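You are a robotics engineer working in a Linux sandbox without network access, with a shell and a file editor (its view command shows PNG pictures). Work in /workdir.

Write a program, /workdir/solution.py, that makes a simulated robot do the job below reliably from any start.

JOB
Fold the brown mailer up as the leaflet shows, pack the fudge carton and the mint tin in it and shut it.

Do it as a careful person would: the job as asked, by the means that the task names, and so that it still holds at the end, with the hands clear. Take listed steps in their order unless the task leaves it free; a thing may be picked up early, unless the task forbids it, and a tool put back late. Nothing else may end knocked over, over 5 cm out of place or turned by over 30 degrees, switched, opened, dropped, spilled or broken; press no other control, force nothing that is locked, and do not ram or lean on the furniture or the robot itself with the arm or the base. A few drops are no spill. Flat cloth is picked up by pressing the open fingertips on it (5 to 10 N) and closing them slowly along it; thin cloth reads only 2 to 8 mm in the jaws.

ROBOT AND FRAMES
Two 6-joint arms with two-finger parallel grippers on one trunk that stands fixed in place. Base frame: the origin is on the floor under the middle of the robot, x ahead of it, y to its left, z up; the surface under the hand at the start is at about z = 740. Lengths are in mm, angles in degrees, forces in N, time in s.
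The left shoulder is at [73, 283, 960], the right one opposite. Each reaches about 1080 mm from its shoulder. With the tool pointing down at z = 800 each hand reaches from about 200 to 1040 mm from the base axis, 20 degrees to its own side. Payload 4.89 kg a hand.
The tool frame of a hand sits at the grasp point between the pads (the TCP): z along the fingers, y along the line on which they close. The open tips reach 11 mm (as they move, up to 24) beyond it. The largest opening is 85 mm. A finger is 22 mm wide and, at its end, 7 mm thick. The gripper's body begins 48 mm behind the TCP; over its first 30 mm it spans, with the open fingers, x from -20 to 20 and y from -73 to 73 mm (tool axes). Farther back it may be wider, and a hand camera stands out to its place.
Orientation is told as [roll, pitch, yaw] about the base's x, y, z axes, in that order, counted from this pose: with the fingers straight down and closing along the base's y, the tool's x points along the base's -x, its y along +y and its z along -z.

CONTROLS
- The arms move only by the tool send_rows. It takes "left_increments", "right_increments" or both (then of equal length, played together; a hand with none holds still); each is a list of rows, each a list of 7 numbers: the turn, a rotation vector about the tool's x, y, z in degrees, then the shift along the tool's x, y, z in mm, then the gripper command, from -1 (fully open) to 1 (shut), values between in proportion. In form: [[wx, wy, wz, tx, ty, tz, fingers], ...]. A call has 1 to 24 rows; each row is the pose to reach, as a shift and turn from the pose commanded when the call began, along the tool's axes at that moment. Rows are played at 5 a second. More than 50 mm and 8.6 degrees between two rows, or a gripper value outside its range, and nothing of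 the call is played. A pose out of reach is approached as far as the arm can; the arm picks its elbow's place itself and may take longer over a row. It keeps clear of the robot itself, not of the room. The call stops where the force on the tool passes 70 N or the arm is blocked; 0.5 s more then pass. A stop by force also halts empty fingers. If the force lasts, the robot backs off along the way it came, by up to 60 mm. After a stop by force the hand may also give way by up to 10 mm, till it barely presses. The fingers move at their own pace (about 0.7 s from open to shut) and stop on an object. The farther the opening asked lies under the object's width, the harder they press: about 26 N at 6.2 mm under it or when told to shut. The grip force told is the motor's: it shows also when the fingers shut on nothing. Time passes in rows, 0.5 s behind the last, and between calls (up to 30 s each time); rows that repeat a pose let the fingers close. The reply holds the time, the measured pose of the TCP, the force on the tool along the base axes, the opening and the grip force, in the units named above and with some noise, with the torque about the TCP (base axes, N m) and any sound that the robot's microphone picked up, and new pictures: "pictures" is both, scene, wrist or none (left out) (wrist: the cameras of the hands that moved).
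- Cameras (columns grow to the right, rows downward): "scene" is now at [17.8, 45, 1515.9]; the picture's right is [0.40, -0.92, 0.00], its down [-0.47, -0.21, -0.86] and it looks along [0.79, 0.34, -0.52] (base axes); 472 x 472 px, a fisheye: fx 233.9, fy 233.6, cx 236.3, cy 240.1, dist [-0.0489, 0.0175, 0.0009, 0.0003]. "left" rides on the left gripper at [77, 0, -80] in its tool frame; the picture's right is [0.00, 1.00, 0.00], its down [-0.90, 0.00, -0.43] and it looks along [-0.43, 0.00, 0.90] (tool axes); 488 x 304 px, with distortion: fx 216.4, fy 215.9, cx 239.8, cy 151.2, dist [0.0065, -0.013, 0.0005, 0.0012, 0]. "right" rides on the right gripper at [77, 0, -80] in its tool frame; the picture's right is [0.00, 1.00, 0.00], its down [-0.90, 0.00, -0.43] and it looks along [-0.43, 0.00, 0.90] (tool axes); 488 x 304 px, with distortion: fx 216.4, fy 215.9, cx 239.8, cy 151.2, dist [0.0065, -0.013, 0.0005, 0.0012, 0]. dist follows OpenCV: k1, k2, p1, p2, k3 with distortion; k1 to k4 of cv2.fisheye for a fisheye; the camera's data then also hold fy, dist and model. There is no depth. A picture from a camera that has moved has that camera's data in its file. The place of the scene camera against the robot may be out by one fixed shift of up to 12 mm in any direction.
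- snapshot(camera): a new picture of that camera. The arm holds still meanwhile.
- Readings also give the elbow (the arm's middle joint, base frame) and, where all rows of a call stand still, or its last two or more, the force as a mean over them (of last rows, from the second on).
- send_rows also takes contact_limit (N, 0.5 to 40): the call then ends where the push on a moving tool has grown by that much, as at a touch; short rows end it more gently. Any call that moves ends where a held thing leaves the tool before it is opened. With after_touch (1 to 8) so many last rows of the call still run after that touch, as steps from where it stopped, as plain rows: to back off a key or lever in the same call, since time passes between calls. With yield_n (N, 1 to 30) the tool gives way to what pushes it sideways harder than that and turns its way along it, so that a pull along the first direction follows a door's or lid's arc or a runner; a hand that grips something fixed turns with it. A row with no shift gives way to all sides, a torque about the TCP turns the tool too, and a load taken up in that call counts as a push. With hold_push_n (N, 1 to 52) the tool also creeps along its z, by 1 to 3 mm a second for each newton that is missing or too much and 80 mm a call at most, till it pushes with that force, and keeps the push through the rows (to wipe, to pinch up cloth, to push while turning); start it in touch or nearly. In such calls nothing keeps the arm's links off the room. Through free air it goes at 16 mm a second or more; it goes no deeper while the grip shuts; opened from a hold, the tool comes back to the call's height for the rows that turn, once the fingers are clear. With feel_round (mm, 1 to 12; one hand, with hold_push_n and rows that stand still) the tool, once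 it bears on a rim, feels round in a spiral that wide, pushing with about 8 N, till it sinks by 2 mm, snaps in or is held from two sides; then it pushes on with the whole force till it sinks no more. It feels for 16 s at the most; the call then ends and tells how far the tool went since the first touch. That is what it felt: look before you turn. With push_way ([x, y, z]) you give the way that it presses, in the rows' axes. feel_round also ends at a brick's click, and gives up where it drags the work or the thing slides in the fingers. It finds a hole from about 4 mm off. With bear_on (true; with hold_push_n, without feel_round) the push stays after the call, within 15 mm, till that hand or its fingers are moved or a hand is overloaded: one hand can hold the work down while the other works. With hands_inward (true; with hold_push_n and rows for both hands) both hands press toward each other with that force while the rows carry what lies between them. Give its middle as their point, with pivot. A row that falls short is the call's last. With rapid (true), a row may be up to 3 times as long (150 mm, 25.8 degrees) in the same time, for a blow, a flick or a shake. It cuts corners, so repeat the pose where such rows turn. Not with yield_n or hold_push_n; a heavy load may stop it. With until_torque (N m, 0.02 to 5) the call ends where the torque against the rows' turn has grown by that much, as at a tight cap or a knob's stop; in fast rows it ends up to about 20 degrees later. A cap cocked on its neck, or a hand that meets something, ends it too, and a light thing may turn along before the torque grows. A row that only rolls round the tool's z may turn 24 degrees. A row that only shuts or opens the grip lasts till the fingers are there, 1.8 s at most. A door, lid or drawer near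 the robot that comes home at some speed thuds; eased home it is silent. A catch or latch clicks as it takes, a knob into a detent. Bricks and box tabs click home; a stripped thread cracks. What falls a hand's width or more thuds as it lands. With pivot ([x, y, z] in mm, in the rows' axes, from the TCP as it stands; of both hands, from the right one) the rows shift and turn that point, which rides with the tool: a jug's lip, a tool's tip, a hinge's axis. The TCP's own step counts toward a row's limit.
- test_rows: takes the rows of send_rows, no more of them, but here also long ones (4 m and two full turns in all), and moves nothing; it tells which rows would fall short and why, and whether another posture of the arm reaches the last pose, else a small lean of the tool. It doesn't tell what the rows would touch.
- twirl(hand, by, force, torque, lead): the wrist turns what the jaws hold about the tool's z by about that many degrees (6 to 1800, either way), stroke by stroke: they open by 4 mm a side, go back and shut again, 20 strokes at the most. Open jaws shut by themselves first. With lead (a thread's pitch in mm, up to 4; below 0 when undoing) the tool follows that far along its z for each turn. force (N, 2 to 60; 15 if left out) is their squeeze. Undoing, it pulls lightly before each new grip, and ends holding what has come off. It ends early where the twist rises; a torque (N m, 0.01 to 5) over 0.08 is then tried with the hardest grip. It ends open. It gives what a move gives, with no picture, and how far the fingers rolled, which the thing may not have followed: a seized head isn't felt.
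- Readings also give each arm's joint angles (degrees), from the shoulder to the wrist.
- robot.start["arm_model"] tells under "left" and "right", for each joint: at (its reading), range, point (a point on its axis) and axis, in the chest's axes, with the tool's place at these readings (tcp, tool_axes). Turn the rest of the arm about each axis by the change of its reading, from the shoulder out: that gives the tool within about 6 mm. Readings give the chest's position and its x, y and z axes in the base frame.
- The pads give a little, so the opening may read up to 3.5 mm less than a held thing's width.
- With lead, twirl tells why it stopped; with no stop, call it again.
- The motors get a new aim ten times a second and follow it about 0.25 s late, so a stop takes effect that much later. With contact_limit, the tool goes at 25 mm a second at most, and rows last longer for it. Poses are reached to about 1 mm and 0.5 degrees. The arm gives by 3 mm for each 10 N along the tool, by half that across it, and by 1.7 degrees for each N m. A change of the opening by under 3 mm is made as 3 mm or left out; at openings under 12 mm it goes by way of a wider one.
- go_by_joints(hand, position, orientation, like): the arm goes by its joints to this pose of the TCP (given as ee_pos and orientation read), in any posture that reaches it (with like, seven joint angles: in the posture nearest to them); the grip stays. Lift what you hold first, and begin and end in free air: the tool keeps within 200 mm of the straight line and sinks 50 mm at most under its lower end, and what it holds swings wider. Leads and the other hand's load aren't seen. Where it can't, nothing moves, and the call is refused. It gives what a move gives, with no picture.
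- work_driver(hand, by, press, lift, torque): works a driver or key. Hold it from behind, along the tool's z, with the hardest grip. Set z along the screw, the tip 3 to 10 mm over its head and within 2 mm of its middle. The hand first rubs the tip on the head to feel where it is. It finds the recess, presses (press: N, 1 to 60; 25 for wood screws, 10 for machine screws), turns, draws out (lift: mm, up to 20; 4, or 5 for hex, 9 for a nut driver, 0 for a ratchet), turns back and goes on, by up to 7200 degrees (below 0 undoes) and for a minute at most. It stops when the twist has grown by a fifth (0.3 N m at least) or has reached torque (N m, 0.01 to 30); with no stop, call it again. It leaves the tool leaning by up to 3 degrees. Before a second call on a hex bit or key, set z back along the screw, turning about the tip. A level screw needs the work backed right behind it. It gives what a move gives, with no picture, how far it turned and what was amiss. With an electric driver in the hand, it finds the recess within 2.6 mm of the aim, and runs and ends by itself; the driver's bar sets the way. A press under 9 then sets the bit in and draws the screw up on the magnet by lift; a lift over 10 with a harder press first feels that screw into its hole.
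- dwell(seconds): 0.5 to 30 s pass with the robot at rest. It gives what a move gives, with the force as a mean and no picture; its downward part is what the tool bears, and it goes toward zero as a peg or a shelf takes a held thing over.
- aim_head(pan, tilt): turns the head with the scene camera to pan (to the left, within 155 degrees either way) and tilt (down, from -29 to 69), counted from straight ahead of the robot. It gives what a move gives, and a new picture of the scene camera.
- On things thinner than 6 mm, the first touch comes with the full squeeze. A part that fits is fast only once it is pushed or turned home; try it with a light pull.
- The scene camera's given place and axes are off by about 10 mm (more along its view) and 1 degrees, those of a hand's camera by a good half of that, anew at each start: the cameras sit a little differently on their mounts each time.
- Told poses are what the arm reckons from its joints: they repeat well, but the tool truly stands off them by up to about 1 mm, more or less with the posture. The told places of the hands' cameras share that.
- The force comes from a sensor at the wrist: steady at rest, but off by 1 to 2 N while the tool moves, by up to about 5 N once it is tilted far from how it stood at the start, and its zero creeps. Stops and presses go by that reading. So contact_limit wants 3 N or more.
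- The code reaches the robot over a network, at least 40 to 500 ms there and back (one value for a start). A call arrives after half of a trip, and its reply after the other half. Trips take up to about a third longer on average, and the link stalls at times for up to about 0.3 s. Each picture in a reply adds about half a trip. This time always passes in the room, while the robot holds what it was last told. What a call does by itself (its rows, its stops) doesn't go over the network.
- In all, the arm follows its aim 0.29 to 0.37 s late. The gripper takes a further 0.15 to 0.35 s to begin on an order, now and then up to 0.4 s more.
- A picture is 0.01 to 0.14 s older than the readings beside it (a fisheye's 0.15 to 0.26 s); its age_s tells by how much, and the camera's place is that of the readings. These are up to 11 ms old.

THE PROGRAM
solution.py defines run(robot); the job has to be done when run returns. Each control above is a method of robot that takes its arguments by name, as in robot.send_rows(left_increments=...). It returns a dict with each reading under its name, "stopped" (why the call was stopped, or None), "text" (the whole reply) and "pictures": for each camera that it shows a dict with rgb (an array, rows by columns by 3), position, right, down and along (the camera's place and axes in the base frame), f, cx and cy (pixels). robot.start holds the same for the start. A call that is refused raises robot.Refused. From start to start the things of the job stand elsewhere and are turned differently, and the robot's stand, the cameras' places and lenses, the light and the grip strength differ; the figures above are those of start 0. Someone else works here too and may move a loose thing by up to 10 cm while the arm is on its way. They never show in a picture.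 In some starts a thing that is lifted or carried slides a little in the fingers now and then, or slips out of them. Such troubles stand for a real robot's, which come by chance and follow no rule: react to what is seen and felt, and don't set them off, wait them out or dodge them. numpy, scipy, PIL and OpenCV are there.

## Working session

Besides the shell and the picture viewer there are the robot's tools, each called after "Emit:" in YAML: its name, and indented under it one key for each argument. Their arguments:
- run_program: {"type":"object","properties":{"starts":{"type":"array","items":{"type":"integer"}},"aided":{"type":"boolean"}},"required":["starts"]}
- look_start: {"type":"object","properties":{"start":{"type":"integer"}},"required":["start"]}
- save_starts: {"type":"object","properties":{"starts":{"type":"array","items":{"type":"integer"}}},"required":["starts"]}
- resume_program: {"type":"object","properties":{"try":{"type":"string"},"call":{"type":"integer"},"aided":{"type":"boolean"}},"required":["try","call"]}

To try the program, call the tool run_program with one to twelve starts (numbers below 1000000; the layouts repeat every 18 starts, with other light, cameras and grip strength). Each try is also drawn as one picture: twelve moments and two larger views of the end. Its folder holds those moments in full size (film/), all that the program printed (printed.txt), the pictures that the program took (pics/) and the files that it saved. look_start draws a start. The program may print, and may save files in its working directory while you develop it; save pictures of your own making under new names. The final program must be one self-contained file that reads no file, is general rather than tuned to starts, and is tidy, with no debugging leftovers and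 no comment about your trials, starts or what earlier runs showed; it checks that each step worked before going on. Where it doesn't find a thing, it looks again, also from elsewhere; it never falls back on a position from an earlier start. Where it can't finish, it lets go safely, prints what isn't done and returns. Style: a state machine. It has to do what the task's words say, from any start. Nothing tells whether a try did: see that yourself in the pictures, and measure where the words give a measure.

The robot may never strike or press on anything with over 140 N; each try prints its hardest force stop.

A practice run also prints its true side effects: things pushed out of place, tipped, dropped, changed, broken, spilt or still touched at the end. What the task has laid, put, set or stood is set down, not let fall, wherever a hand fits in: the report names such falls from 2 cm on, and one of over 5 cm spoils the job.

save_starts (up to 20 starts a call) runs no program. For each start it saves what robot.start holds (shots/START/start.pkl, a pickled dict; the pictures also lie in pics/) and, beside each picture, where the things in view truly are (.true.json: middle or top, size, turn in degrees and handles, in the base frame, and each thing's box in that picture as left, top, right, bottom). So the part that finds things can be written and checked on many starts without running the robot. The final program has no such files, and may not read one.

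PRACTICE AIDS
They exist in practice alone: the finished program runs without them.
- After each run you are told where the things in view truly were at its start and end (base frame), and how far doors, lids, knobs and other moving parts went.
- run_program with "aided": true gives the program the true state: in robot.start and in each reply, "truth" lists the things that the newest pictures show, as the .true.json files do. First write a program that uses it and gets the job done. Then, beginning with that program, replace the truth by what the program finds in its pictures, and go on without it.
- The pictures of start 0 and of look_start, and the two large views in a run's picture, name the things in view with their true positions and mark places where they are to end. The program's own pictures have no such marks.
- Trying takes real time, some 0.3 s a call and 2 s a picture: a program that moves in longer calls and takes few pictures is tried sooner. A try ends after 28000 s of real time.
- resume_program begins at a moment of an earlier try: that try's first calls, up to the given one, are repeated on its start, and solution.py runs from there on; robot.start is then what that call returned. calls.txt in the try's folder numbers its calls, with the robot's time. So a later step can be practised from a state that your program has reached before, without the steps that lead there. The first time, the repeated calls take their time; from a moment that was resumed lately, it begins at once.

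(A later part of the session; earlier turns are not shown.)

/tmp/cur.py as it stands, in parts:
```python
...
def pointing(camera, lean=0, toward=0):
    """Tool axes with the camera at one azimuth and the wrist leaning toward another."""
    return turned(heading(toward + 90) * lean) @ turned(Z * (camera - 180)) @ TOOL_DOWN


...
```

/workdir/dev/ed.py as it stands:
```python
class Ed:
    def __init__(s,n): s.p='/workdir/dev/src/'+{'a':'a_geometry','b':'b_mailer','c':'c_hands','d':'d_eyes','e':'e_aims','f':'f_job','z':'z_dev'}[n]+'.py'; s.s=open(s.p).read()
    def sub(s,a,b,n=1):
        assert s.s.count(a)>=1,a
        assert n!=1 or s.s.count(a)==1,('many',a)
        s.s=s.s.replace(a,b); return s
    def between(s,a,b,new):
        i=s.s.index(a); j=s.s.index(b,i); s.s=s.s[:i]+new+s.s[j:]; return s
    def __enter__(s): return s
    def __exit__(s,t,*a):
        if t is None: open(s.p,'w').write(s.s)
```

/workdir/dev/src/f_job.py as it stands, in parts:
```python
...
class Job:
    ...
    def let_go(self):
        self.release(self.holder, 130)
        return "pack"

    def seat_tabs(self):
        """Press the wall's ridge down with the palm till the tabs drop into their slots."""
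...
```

Emit:
run_program:
  starts: [18,20,25,26]
  aided: true

```text
start 18: the program ran to its end; ended at 813 s after 297 calls; force stops 0; side effects: none; picture: runs/052_start18/film.png
truly, at the start (base frame, mm): brown mailer middle [685.0, 101.0, 741.0], turned 168.0 degrees; fudge carton middle [742.0, 352.0, 749.0], turned 175.0 degrees; brown mailer inside top [684.0, 97.0, 743.0], turned 168.0 degrees; mint tin middle [812.0, -246.0, 749.0], turned 172.0 degrees; brown mailer right front ear middle [596.0, 204.0, 741.0], turned to -0.0 degrees (shut 90.0, open 0.0); brown mailer tuck flap middle [632.0, -137.0, 741.0], turned to -0.0 degrees (shut 90.0, open 0.0); brown mailer right lid wing middle [553.0, -40.0, 741.0], turned to 0.0 degrees (shut 90.0, open 0.0); brown mailer right inner wall middle [506.0, 140.0, 741.0], turned to -0.0 degrees (shut 90.0, open 0.0); brown mailer right wall top middle [537.0, 133.0, 741.0], turned to -0.0 degrees (shut 90.0, open 0.0); brown mailer right outer wall middle [570.0, 126.0, 741.0], turned to -0.0 degrees (shut 90.0, open 0.0); brown mailer lid middle [649.0, -61.0, 741.0], turned to -0.0 degrees (shut 90.0, open 0.0); brown mailer front wall middle [703.0, 182.0, 741.0], turned to 0.0 degrees (shut 90.0, open 0.0); brown mailer right back ear middle [561.0, 44.0, 741.0], turned to 0.0 degrees (shut 90.0, open 0.0); brown mailer left lid wing middle [745.0, -82.0, 741.0], turned to 0.0 degrees (shut 90.0, open 0.0); brown mailer back wall middle [667.0, 19.0, 741.0], turned to -0.0 degrees (shut 90.0, open 0.0); brown mailer left front ear middle [809.0, 158.0, 741.0], turned to -0.0 degrees (shut 90.0, open 0.0)
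truly, at the end (base frame, mm): brown mailer middle [620.0, 0.0, 741.0], turned -90.0 degrees; mint tin middle [603.0, 0.0, 752.0], turned 90.0 degrees
truly, parts that move: brown mailer right front ear turns from 90 (shut) to 0 (open) degrees: -0 at the start, -0 to 157.9 on the way, 89.5 at the end; brown mailer tuck flap turns from 90 (shut) to 0 (open) degrees: -0 at the start, -0.8 to 109.5 on the way, 88.3 at the end; brown mailer right lid wing turns from 90 (shut) to 0 (open) degrees: 0 at the start, -0.1 to 163.1 on the way, 95.8 at the end; brown mailer right inner wall turns from 90 (shut) to 0 (open) degrees: -0 at the start, -0 to 116.5 on the way, 91.7 at the end; brown mailer right wall top turns from 90 (shut) to 0 (open) degrees: -0 at the start, -0 to 90.4 on the way, 87.6 at the end; brown mailer right outer wall turns from 90 (shut) to 0 (open) degrees: -0 at the start, -0 to 90.6 on the way, 89.5 at the end; brown mailer lid turns from 90 (shut) to 0 (open) degrees: -0 at the start, -18.2 to 91.3 on the way, 91.3 at the end; brown mailer front wall turns from 90 (shut) to 0 (open) degrees: 0 at the start, 0 to 124.1 on the way, 89.2 at the end
survey+@0   survey [25. -6. -1.] [ 533.   40. -655.  650.]
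calibrate+@2   calibrate True [-0.1 -0.2 -0.1]
clear_table+@24 line_up+@24 drag+@27 line_up+@32 front_wall+@35 back_wall+@47 push_back+@55 turn_to_front+@65 take_hold+@71 ears+@80 hand_over+@92 ears-@97 straighten-@109 outer_wall-@115 hand_over-@127 outer_wall+@132 inner_wall+@144 hand_over+@158 inner_wall-@163 let_go-@177 pack-@178 check_item-@193 slide-@196 check_item-@205 pack-@209 check_item+@224 hold_side-@228 turn_wing-@234 plough_wing-@240 hold_side+@251 turn_wing+@257 plough_wing+@263 flap+@272 shut+@281 END call 296 t 812.8
  T[297] end d[-0.6  0.3] -0.3 t0 m[ -0.7 -16.7  12. ] -0

start 20: the program ran to its end; ended at 788 s after 312 calls; force stops 0; side effects: none; picture: runs/052_start20/film.png
truly, at the start (base frame, mm): brown mailer middle [709.0, -18.0, 741.0], turned 43.0 degrees; fudge carton middle [732.0, 358.0, 749.0], turned 117.0 degrees; brown mailer inside top [706.0, -15.0, 743.0], turned 43.0 degrees; mint tin middle [936.0, -340.0, 749.0], turned 154.0 degrees; brown mailer right lid wing middle [670.0, 171.0, 741.0], turned to 0.0 degrees (shut 90.0, open 0.0); brown mailer left inner wall middle [574.0, -142.0, 741.0], turned to 0.0 degrees (shut 90.0, open 0.0); brown mailer left wall top middle [598.0, -120.0, 741.0], turned to 0.0 degrees (shut 90.0, open 0.0); brown mailer tuck flap middle [544.0, 161.0, 741.0], turned to -0.0 degrees (shut 90.0, open 0.0); brown mailer right back ear middle [734.0, 116.0, 741.0], turned to 0.0 degrees (shut 90.0, open 0.0); brown mailer left front ear middle [685.0, -152.0, 741.0], turned to -0.0 degrees (shut 90.0, open 0.0); brown mailer left outer wall middle [622.0, -98.0, 741.0], turned to -0.0 degrees (shut 90.0, open 0.0); brown mailer lid middle [597.0, 104.0, 741.0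], turned to -0.0 degrees (shut 90.0, open 0.0); brown mailer right inner wall middle [844.0, 106.0, 741.0], turned to 0.0 degrees (shut 90.0, open 0.0); brown mailer right wall top middle [820.0, 84.0, 741.0], turned to 0.0 degrees (shut 90.0, open 0.0); brown mailer left back ear middle [574.0, -31.0, 741.0], turned to 0.0 degrees (shut 90.0, open 0.0); brown mailer back wall middle [653.0, 43.0, 741.0], turned to -0.0 degrees (shut 90.0, open 0.0)
truly, at the end (base frame, mm): brown mailer middle [675.0, -1.0, 741.0], turned -90.0 degrees; mint tin middle [659.0, -2.0, 752.0], turned 90.0 degrees
truly, parts that move: brown mailer right lid wing turns from 90 (shut) to 0 (open) degrees: 0 at the start, -0.4 to 161.1 on the way, 93.5 at the end; brown mailer left inner wall turns from 90 (shut) to 0 (open) degrees: 0 at the start, 0 to 119 on the way, 91 at the end; brown mailer left wall top turns from 90 (shut) to 0 (open) degrees: 0 at the start, 0 to 91.1 on the way, 88.3 at the end; brown mailer tuck flap turns from 90 (shut) to 0 (open) degrees: -0 at the start, -0.9 to 111.2 on the way, 88.2 at the end; brown mailer right back ear turns from 90 (shut) to 0 (open) degrees: 0 at the start, -13.9 to 165.2 on the way, 89.5 at the end; brown mailer left front ear turns from 90 (shut) to 0 (open) degrees: -0 at the start, -0 to 161 on the way, 89.5 at the end; brown mailer left outer wall turns from 90 (shut) to 0 (open) degrees: -0 at the start, -0 to 90.6 on the way, 89.5 at the end; brown mailer lid turns from 90 (shut) to 0 (open) degrees: -0 at the start, -18.1 to 91.3 on the way, 91.3 at the end
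survey+@0   survey [11. 13. -1.] [ 583.   40. -605.  640.]
calibrate+@2   calibrate True [1.6 0.3 0.9]
clear_table+@24 line_up+@24 drag-@27 line_up-@32 drag-@35 line_up-@40 front_wall-@43 back_wall-@55 push_back-@63 turn_to_front-@73 take_hold-@79 ears-@88 hand_over-@100 ears+@105 straighten+@117 outer_wall+@123 hand_over+@135 outer_wall-@140 inner_wall-@152 hand_over-@166 inner_wall+@171 let_go+@181 pack+@182 check_item-@197 slide-@200 check_item-@209 pack-@213 pack+@223 check_item+@238 hold_side-@242 turn_wing-@248 plough_wing-@254 hold_side+@265 turn_wing+@271 plough_wing+@277   fit[285] True 0.000 116 x=669(-3.4) y=1(+2.1) ya=-90(+0.0) li=-0(+4.5) RW=94(+0.3)
flap+@286 shut+@296 END call 311 t 787.4
  T[312] end d[-0.9  1.7] -0.0 t0 m[  0.1 -14.3  12. ] -0

start 25: the program ran to its end; ended at 955 s after 347 calls; force stops 0; side effects: none; picture: runs/052_start25/film.png
truly, at the start (base frame, mm): brown mailer middle [623.0, -33.0, 741.0], turned -99.0 degrees; fudge carton middle [812.0, 267.0, 749.0], turned -116.0 degrees; brown mailer inside top [627.0, -34.0, 743.0], turned -99.0 degrees; mint tin middle [747.0, -263.0, 749.0], turned 22.0 degrees; brown mailer right inner wall middle [594.0, -214.0, 741.0], turned to 0.0 degrees (shut 90.0, open 0.0); brown mailer right wall top middle [599.0, -182.0, 741.0], turned to 0.0 degrees (shut 90.0, open 0.0); brown mailer right front ear middle [525.0, -128.0, 741.0], turned to -0.0 degrees (shut 90.0, open 0.0); brown mailer right outer wall middle [604.0, -150.0, 741.0], turned to -0.0 degrees (shut 90.0, open 0.0); brown mailer right back ear middle [687.0, -154.0, 741.0], turned to 0.0 degrees (shut 90.0, open 0.0); brown mailer front wall middle [541.0, -20.0, 741.0], turned to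 0.0 degrees (shut 90.0, open 0.0); brown mailer right lid wing middle [771.0, -157.0, 741.0], turned to 0.0 degrees (shut 90.0, open 0.0); brown mailer back wall middle [706.0, -47.0, 741.0], turned to -0.0 degrees (shut 90.0, open 0.0); brown mailer lid middle [786.0, -59.0, 741.0], turned to -0.0 degrees (shut 90.0, open 0.0)
truly, at the end (base frame, mm): brown mailer middle [622.0, -1.0, 741.0], turned -90.0 degrees; fudge carton middle [653.0, 0.0, 752.0], turned 89.0 degrees; brown mailer inside top [626.0, -1.0, 743.0], turned -90.0 degrees; mint tin middle [605.0, -1.0, 752.0], turned -90.0 degrees
truly, parts that move: brown mailer right inner wall turns from 90 (shut) to 0 (open) degrees: 0 at the start, 0 to 117.4 on the way, 90.8 at the end; brown mailer right wall top turns from 90 (shut) to 0 (open) degrees: 0 at the start, 0 to 91.4 on the way, 88.5 at the end; brown mailer right front ear turns from 90 (shut) to 0 (open) degrees: -0 at the start, -0 to 156.1 on the way, 89.5 at the end; brown mailer right outer wall turns from 90 (shut) to 0 (open) degrees: -0 at the start, -0 to 90.6 on the way, 89.5 at the end; brown mailer right back ear turns from 90 (shut) to 0 (open) degrees: 0 at the start, -17.3 to 164.5 on the way, 89.5 at the end; brown mailer front wall turns from 90 (shut) to 0 (open) degrees: 0 at the start, 0 to 124.4 on the way, 89.2 at the end; brown mailer right lid wing turns from 90 (shut) to 0 (open) degrees: 0 at the start, 0 to 163.3 on the way, 95.5 at the end; brown mailer back wall turns from 90 (shut) to 0 (open) degrees: -0 at the start, -0 to 144 on the way, 91.2 at the end
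survey+@0   survey [-8.  8.  0.] [ 468.   40. -570.  675.]
calibrate+@2   calibrate True [-0.1 -0.7  0.3]
clear_table+@24 clear_table-@38 clear_table+@52 line_up+@52 drag+@55 line_up+@60 drag+@63 line_up+@68 drag+@71 line_up+@76 drag+@79 line_up+@84 front_wall+@87 back_wall+@99 push_back+@107 turn_to_front+@117 take_hold+@123 ears+@132 hand_over+@144 ears-@149 straighten-@161 outer_wall-@167 hand_over-@179 outer_wall+@184 inner_wall+@196 hand_over+@210 inner_wall-@215 let_go-@227 pack-@228 check_item-@243 slide-@246 check_item-@255 pack-@259 check_item+@274 hold_side-@278 turn_wing-@284 plough_wing-@290 hold_side+@301 turn_wing+@307 plough_wing+@313 flap+@322 shut+@331 END call 346 t 954.2
  T[347] end d[-0.5  0.6] -0.3 t0 f[-1.3 31.6 12. ] -1 m[ -0.5 -16.4  12. ] -0

start 26: the program ran to its end; ended at 960 s after 343 calls; force stops 0; side effects: none; picture: runs/052_start26/film.png
truly, at the start (base frame, mm): brown mailer middle [590.0, 9.0, 741.0], turned -101.0 degrees; fudge carton middle [641.0, 257.0, 749.0], turned -39.0 degrees; brown mailer inside top [594.0, 8.0, 743.0], turned -101.0 degrees; mint tin middle [562.0, -346.0, 749.0], turned -134.0 degrees; brown mailer left inner wall middle [624.0, 188.0, 741.0], turned to 0.0 degrees (shut 90.0, open 0.0); brown mailer left wall top middle [618.0, 157.0, 741.0], turned to 0.0 degrees (shut 90.0, open 0.0); brown mailer left outer wall middle [612.0, 124.0, 741.0], turned to -0.0 degrees (shut 90.0, open 0.0); brown mailer left front ear middle [530.0, 131.0, 741.0], turned to -0.0 degrees (shut 90.0, open 0.0); brown mailer left back ear middle [691.0, 100.0, 741.0], turned to 0.0 degrees (shut 90.0, open 0.0); brown mailer right inner wall middle [556.0, -171.0, 741.0], turned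 to 0.0 degrees (shut 90.0, open 0.0); brown mailer right lid wing middle [735.0, -119.0, 741.0], turned to 0.0 degrees (shut 90.0, open 0.0); brown mailer right back ear middle [651.0, -113.0, 741.0], turned to 0.0 degrees (shut 90.0, open 0.0); brown mailer right wall top middle [562.0, -140.0, 741.0], turned to 0.0 degrees (shut 90.0, open 0.0); brown mailer front wall middle [509.0, 24.0, 741.0], turned to 0.0 degrees (shut 90.0, open 0.0); brown mailer right outer wall middle [569.0, -107.0, 741.0], turned to -0.0 degrees (shut 90.0, open 0.0); brown mailer left lid wing middle [772.0, 75.0, 741.0], turned to 0.0 degrees (shut 90.0, open 0.0)
truly, at the end (base frame, mm): brown mailer middle [598.0, 1.0, 741.0], turned -90.0 degrees; fudge carton middle [630.0, 1.0, 752.0], turned -90.0 degrees; brown mailer inside top [602.0, 1.0, 743.0], turned -90.0 degrees; mint tin middle [581.0, 1.0, 752.0], turned -89.0 degrees
truly, parts that move: brown mailer left inner wall turns from 90 (shut) to 0 (open) degrees: 0 at the start, 0 to 108.8 on the way, 87.2 at the end; brown mailer left wall top turns from 90 (shut) to 0 (open) degrees: 0 at the start, 0 to 95.6 on the way, 92.1 at the end; brown mailer left outer wall turns from 90 (shut) to 0 (open) degrees: -0 at the start, -0 to 90.6 on the way, 89.5 at the end; brown mailer left front ear turns from 90 (shut) to 0 (open) degrees: -0 at the start, -0 to 159.9 on the way, 89.5 at the end; brown mailer left back ear turns from 90 (shut) to 0 (open) degrees: 0 at the start, -15.3 to 166.1 on the way, 89.5 at the end; brown mailer right inner wall turns from 90 (shut) to 0 (open) degrees: 0 at the start, 0 to 119.6 on the way, 91.6 at the end; brown mailer right lid wing turns from 90 (shut) to 0 (open) degrees: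 0 at the start, 0 to 161.9 on the way, 95.2 at the end; brown mailer right back ear turns from 90 (shut) to 0 (open) degrees: 0 at the start, -15.3 to 164.2 on the way, 89.5 at the end
survey+@0   survey [25.  6.  1.] [ 443.   40. -645.  660.]
calibrate+@2   calibrate True [-0.5 -1.1  0.7]
clear_table+@24 clear_table-@38 line_up-@38 drag+@41 line_up+@46 drag+@49 line_up+@54 drag+@57 line_up+@62 drag+@65 line_up+@70 front_wall+@73 back_wall+@85 push_back+@93 turn_to_front+@103 take_hold+@109 ears+@118 hand_over+@130 ears-@135 straighten-@147 outer_wall-@153 hand_over-@165 outer_wall+@170 inner_wall+@182 hand_over+@196 inner_wall-@201 let_go-@216 pack-@217   item[224] f False 0.150 moved [-54.2  42. ] in box [420.  -35.3] (array([18.3, -1.5]), 0.4, 0)
pack-@225 check_item-@240 slide-@243 check_item-@252 pack-@256 check_item+@270 hold_side-@274 turn_wing-@280 plough_wing-@286 hold_side+@297 turn_wing+@303 plough_wing+@309   fit[317] True 0.000 120 x=595(-2.5) y=0(+0.5) ya=-90(+0.2) li=-3(+2.8) RW=96(+1.1)
flap+@318 shut+@327 END call 342 t 959.1
  T[343] end d[-0.3  0.6] -0.6 t0 f[ 0.  32.6 12. ] -1 m[ -0.5 -16.4  12. ] 0
```

View /workdir/runs/052_start26/film.png

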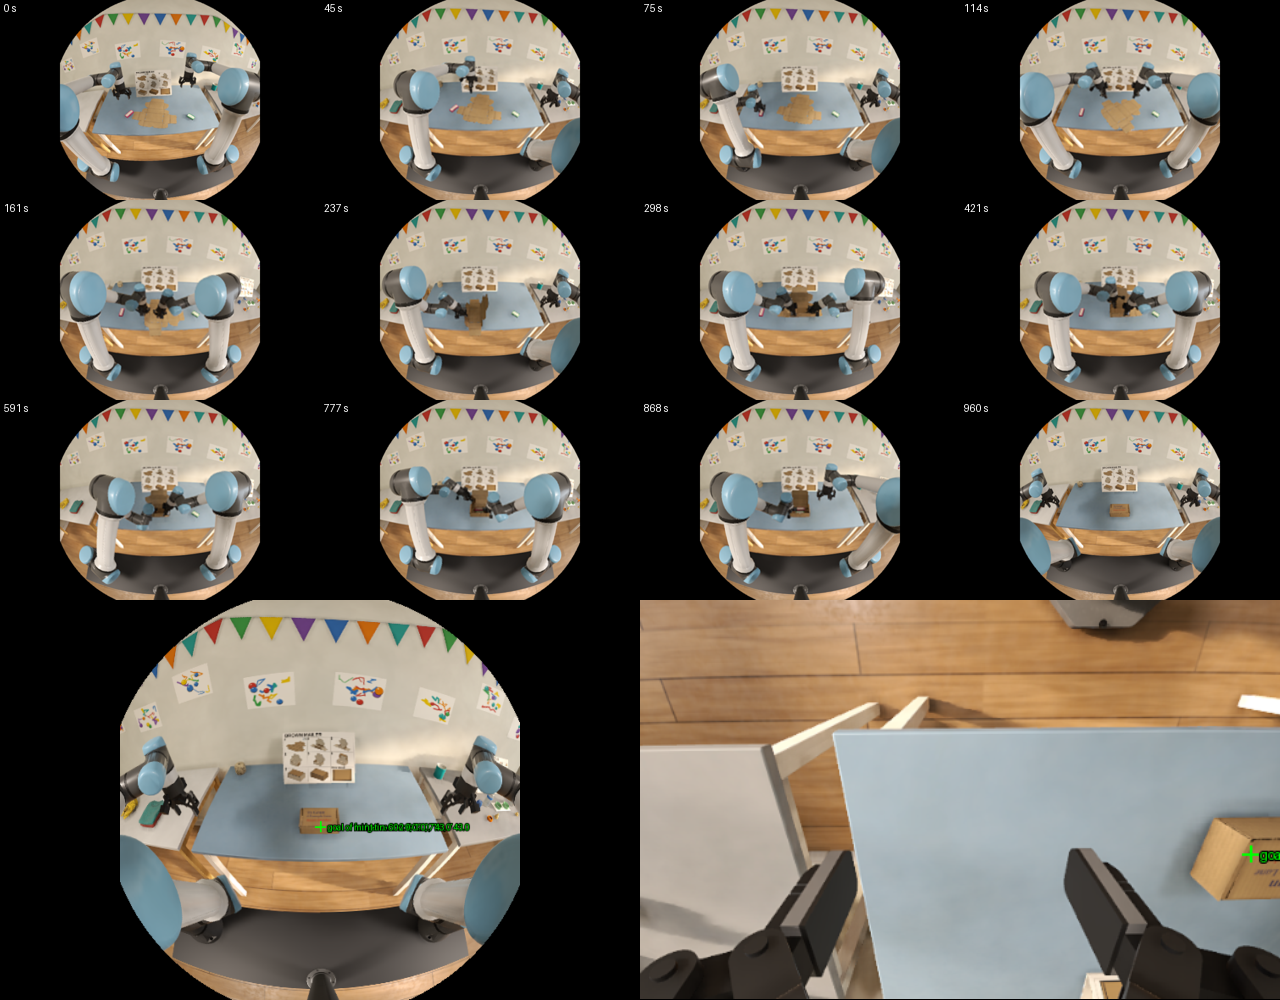

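```bash
cd /workdir; grep -h "push_back\|plough_wing T\|shut T\|wait" runs/052_start*/fits.txt | grep -v "wait ears\|wait outer\|wait turn\|wait back\|wait plough" | cut -c1-120
```

```text
[59] wait push_back F[-1.7 11.8  5.8]
[63] push_back True 0.000 131 x=660.6(-0.4) y=58.8(-0.2) ya=178.5(-0.3) ba=79.7(-0.5) li=-4.9(+0.9) | fr=57
[248] plough_wing True 0.000 125 x=620.8(+0.8) y=-0.1(+0.9) ya=-90.1(-0.1) li=-3.1(+3.6) LW=94.5(+1.7) | RR=89 RFE=90 RI
[271] plough_wing True 0.000 126 x=618.8(-0.2) y=-1.1(-1.1) ya=-90.0(-0.0) li=-3.5(+2.6) RW=96.0(+0.2) | LR=92 LFE=90 LI
[279] wait flap F[ 1.1 -1.8  6.2]
[284] shut True 0.004 286 x=622.5(-0.5) y=-0.2(-1.2) ya=-90.1(-0.1) li=25.0 fl=48.5(-1.9) | RW=96 RR=88 LW=93 RO=90 RFE=
[291] wait shut F[-0.2 -0.5  4.1]
[295] shut True 0.001 199 x=619.7(-0.3) y=-0.6(-0.6) ya=-89.7(+0.3) li=93.6 fl=90.0 | RR=88 RO=90 RFE=90 RI=92 RW=96 RBE
[67] wait push_back F[ 0.1 12.1  7.5]
[71] push_back True 0.000 112 x=709.1(+0.1) y=-48.3(+0.7) ya=4.2(+0.7) ba=80.5(-0.0) li=-5.0(+0.0) | fr=57
[262] plough_wing True 0.000 121 x=673.1(+2.1) y=0.2(+1.2) ya=-89.6(+0.4) li=-3.2(+1.9) LW=95.9(+2.2) | RR=81 RFE=90 RI=
[285] plough_wing True 0.000 116 x=668.6(-3.4) y=1.1(+2.1) ya=-90.0(+0.0) li=-0.3(+4.5) RW=93.9(+0.3) | LR=90 LFE=90 LI=
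[293] wait flap F[-0.5 -0.1  3. ]
[299] shut True 0.003 244 x=676.1(+0.1) y=-0.3(-0.3) ya=-90.8(-0.3) li=28.0(+2.9) fl=46.1(-2.1) | RW=94 RR=81 LW=94 RO=9
[306] wait shut F[-0.4  0.2  5. ]
[310] shut True 0.001 197 x=673.3(-1.7) y=-1.9(-0.9) ya=-90.0(+0.0) li=93.6 fl=90.0 | RR=81 RO=90 RFE=90 RI=98 RW=94 RBE
[111] wait push_back F[ 0.7 12.8  5.1]
[115] push_back True 0.000 108 x=620.8(-0.2) y=44.1(+0.1) ya=-177.7(+0.0) ba=79.0(-1.9) li=-3.7(+3.2) | fr=57 RBE=-6
[298] plough_wing True 0.000 126 x=620.4(+0.4) y=-0.5(+0.5) ya=-90.1(+0.4) li=-3.8(+3.9) LW=94.6(+1.7) | RR=90 RFE=90 RI
[321] plough_wing True 0.000 121 x=619.1(+0.1) y=-1.5(-1.5) ya=-90.0(-0.0) li=-3.1(+4.0) RW=96.7(+1.1) | LR=93 LFE=90 LO
[329] wait flap F[-1.6 -0.5  6. ]
[334] shut True 0.003 359 x=624.8(-0.2) y=-0.5(-0.5) ya=-89.9(+0.1) li=25.9 fl=48.2(-1.7) | RW=96 RR=88 LW=93 RO=90 RFE=
[341] wait shut F[-0.7 -0.4  6. ]
[345] shut True 0.001 213 x=621.4(-0.6) y=-1.5(-0.5) ya=-89.7(+0.3) li=93.7 fl=90.0 | RR=88 RO=90 RFE=90 RI=91 RW=96 RBE
[97] wait push_back F[-0.8 12.5  5. ]
[101] push_back True 0.001 120 x=562.8(-2.2) y=47.3(+0.3) ya=-177.5(+0.2) ba=80.0(-0.8) li=-4.5(+2.0) | fr=58
[294] plough_wing True 0.000 122 x=597.3(+0.3) y=-0.9(-0.9) ya=-89.6(+0.4) li=-5.7(+1.1) LW=95.1(-0.3) | RR=89 RFE=90 RI
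[317] plough_wing True 0.000 120 x=595.5(-2.5) y=0.5(+0.5) ya=-89.8(+0.2) li=-3.2(+2.8) RW=96.4(+1.1) | LR=93 LFE=90 LO=
[325] wait flap F[-0.3 -1.   4.4]
[330] shut True 0.003 327 x=600.6(-0.4) y=0.3(-0.7) ya=-89.7(+0.3) li=26.4 fl=47.5(-2.1) | RW=95 RR=88 LW=95 RO=90 RFE=9
[337] wait shut F[-0.7 -0.6  5. ]
[341] shut True 0.001 201 x=597.4(-0.6) y=0.6(-0.4) ya=-89.4(+0.6) li=93.8 fl=90.0 | RR=88 RO=90 RFE=90 RI=92 RW=95 RBE=
```

```bash
cd /workdir/dev; cat > /tmp/e.py <<'EOF'
from ed import Ed
with Ed('f') as e:
    e.sub('''        if self.hands.clicks == clicks:
            self.seat_tabs()
''','''        self.seat_tabs(clicks)
''')
    e.sub('''    def seat_tabs(self):
        """Press the wall's ridge down with the palm till the tabs drop into their slots."""
        clicks, tilted = self.hands.clicks, pointing(-90, 40, -90)
''','''    def seat_tabs(self, clicks):
        """Press the wall's ridge down with the palm, and squeeze the wall till its tabs have clicked."""
        tilted = pointing(-90, 40, -90)
''')
    # keep seat_tabs next to inner_wall
    a=e.s.index('    def let_go(self):'); b=e.s.index('    def seat_tabs'); c=e.s.index('    # Packing')
    e.s=e.s[:a]+e.s[b:c]+e.s[a:b]+e.s[c:]
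EOF
PYTHONPATH=. python3 /tmp/e.py; ./bd truth=False
```

```text
(no output)
```

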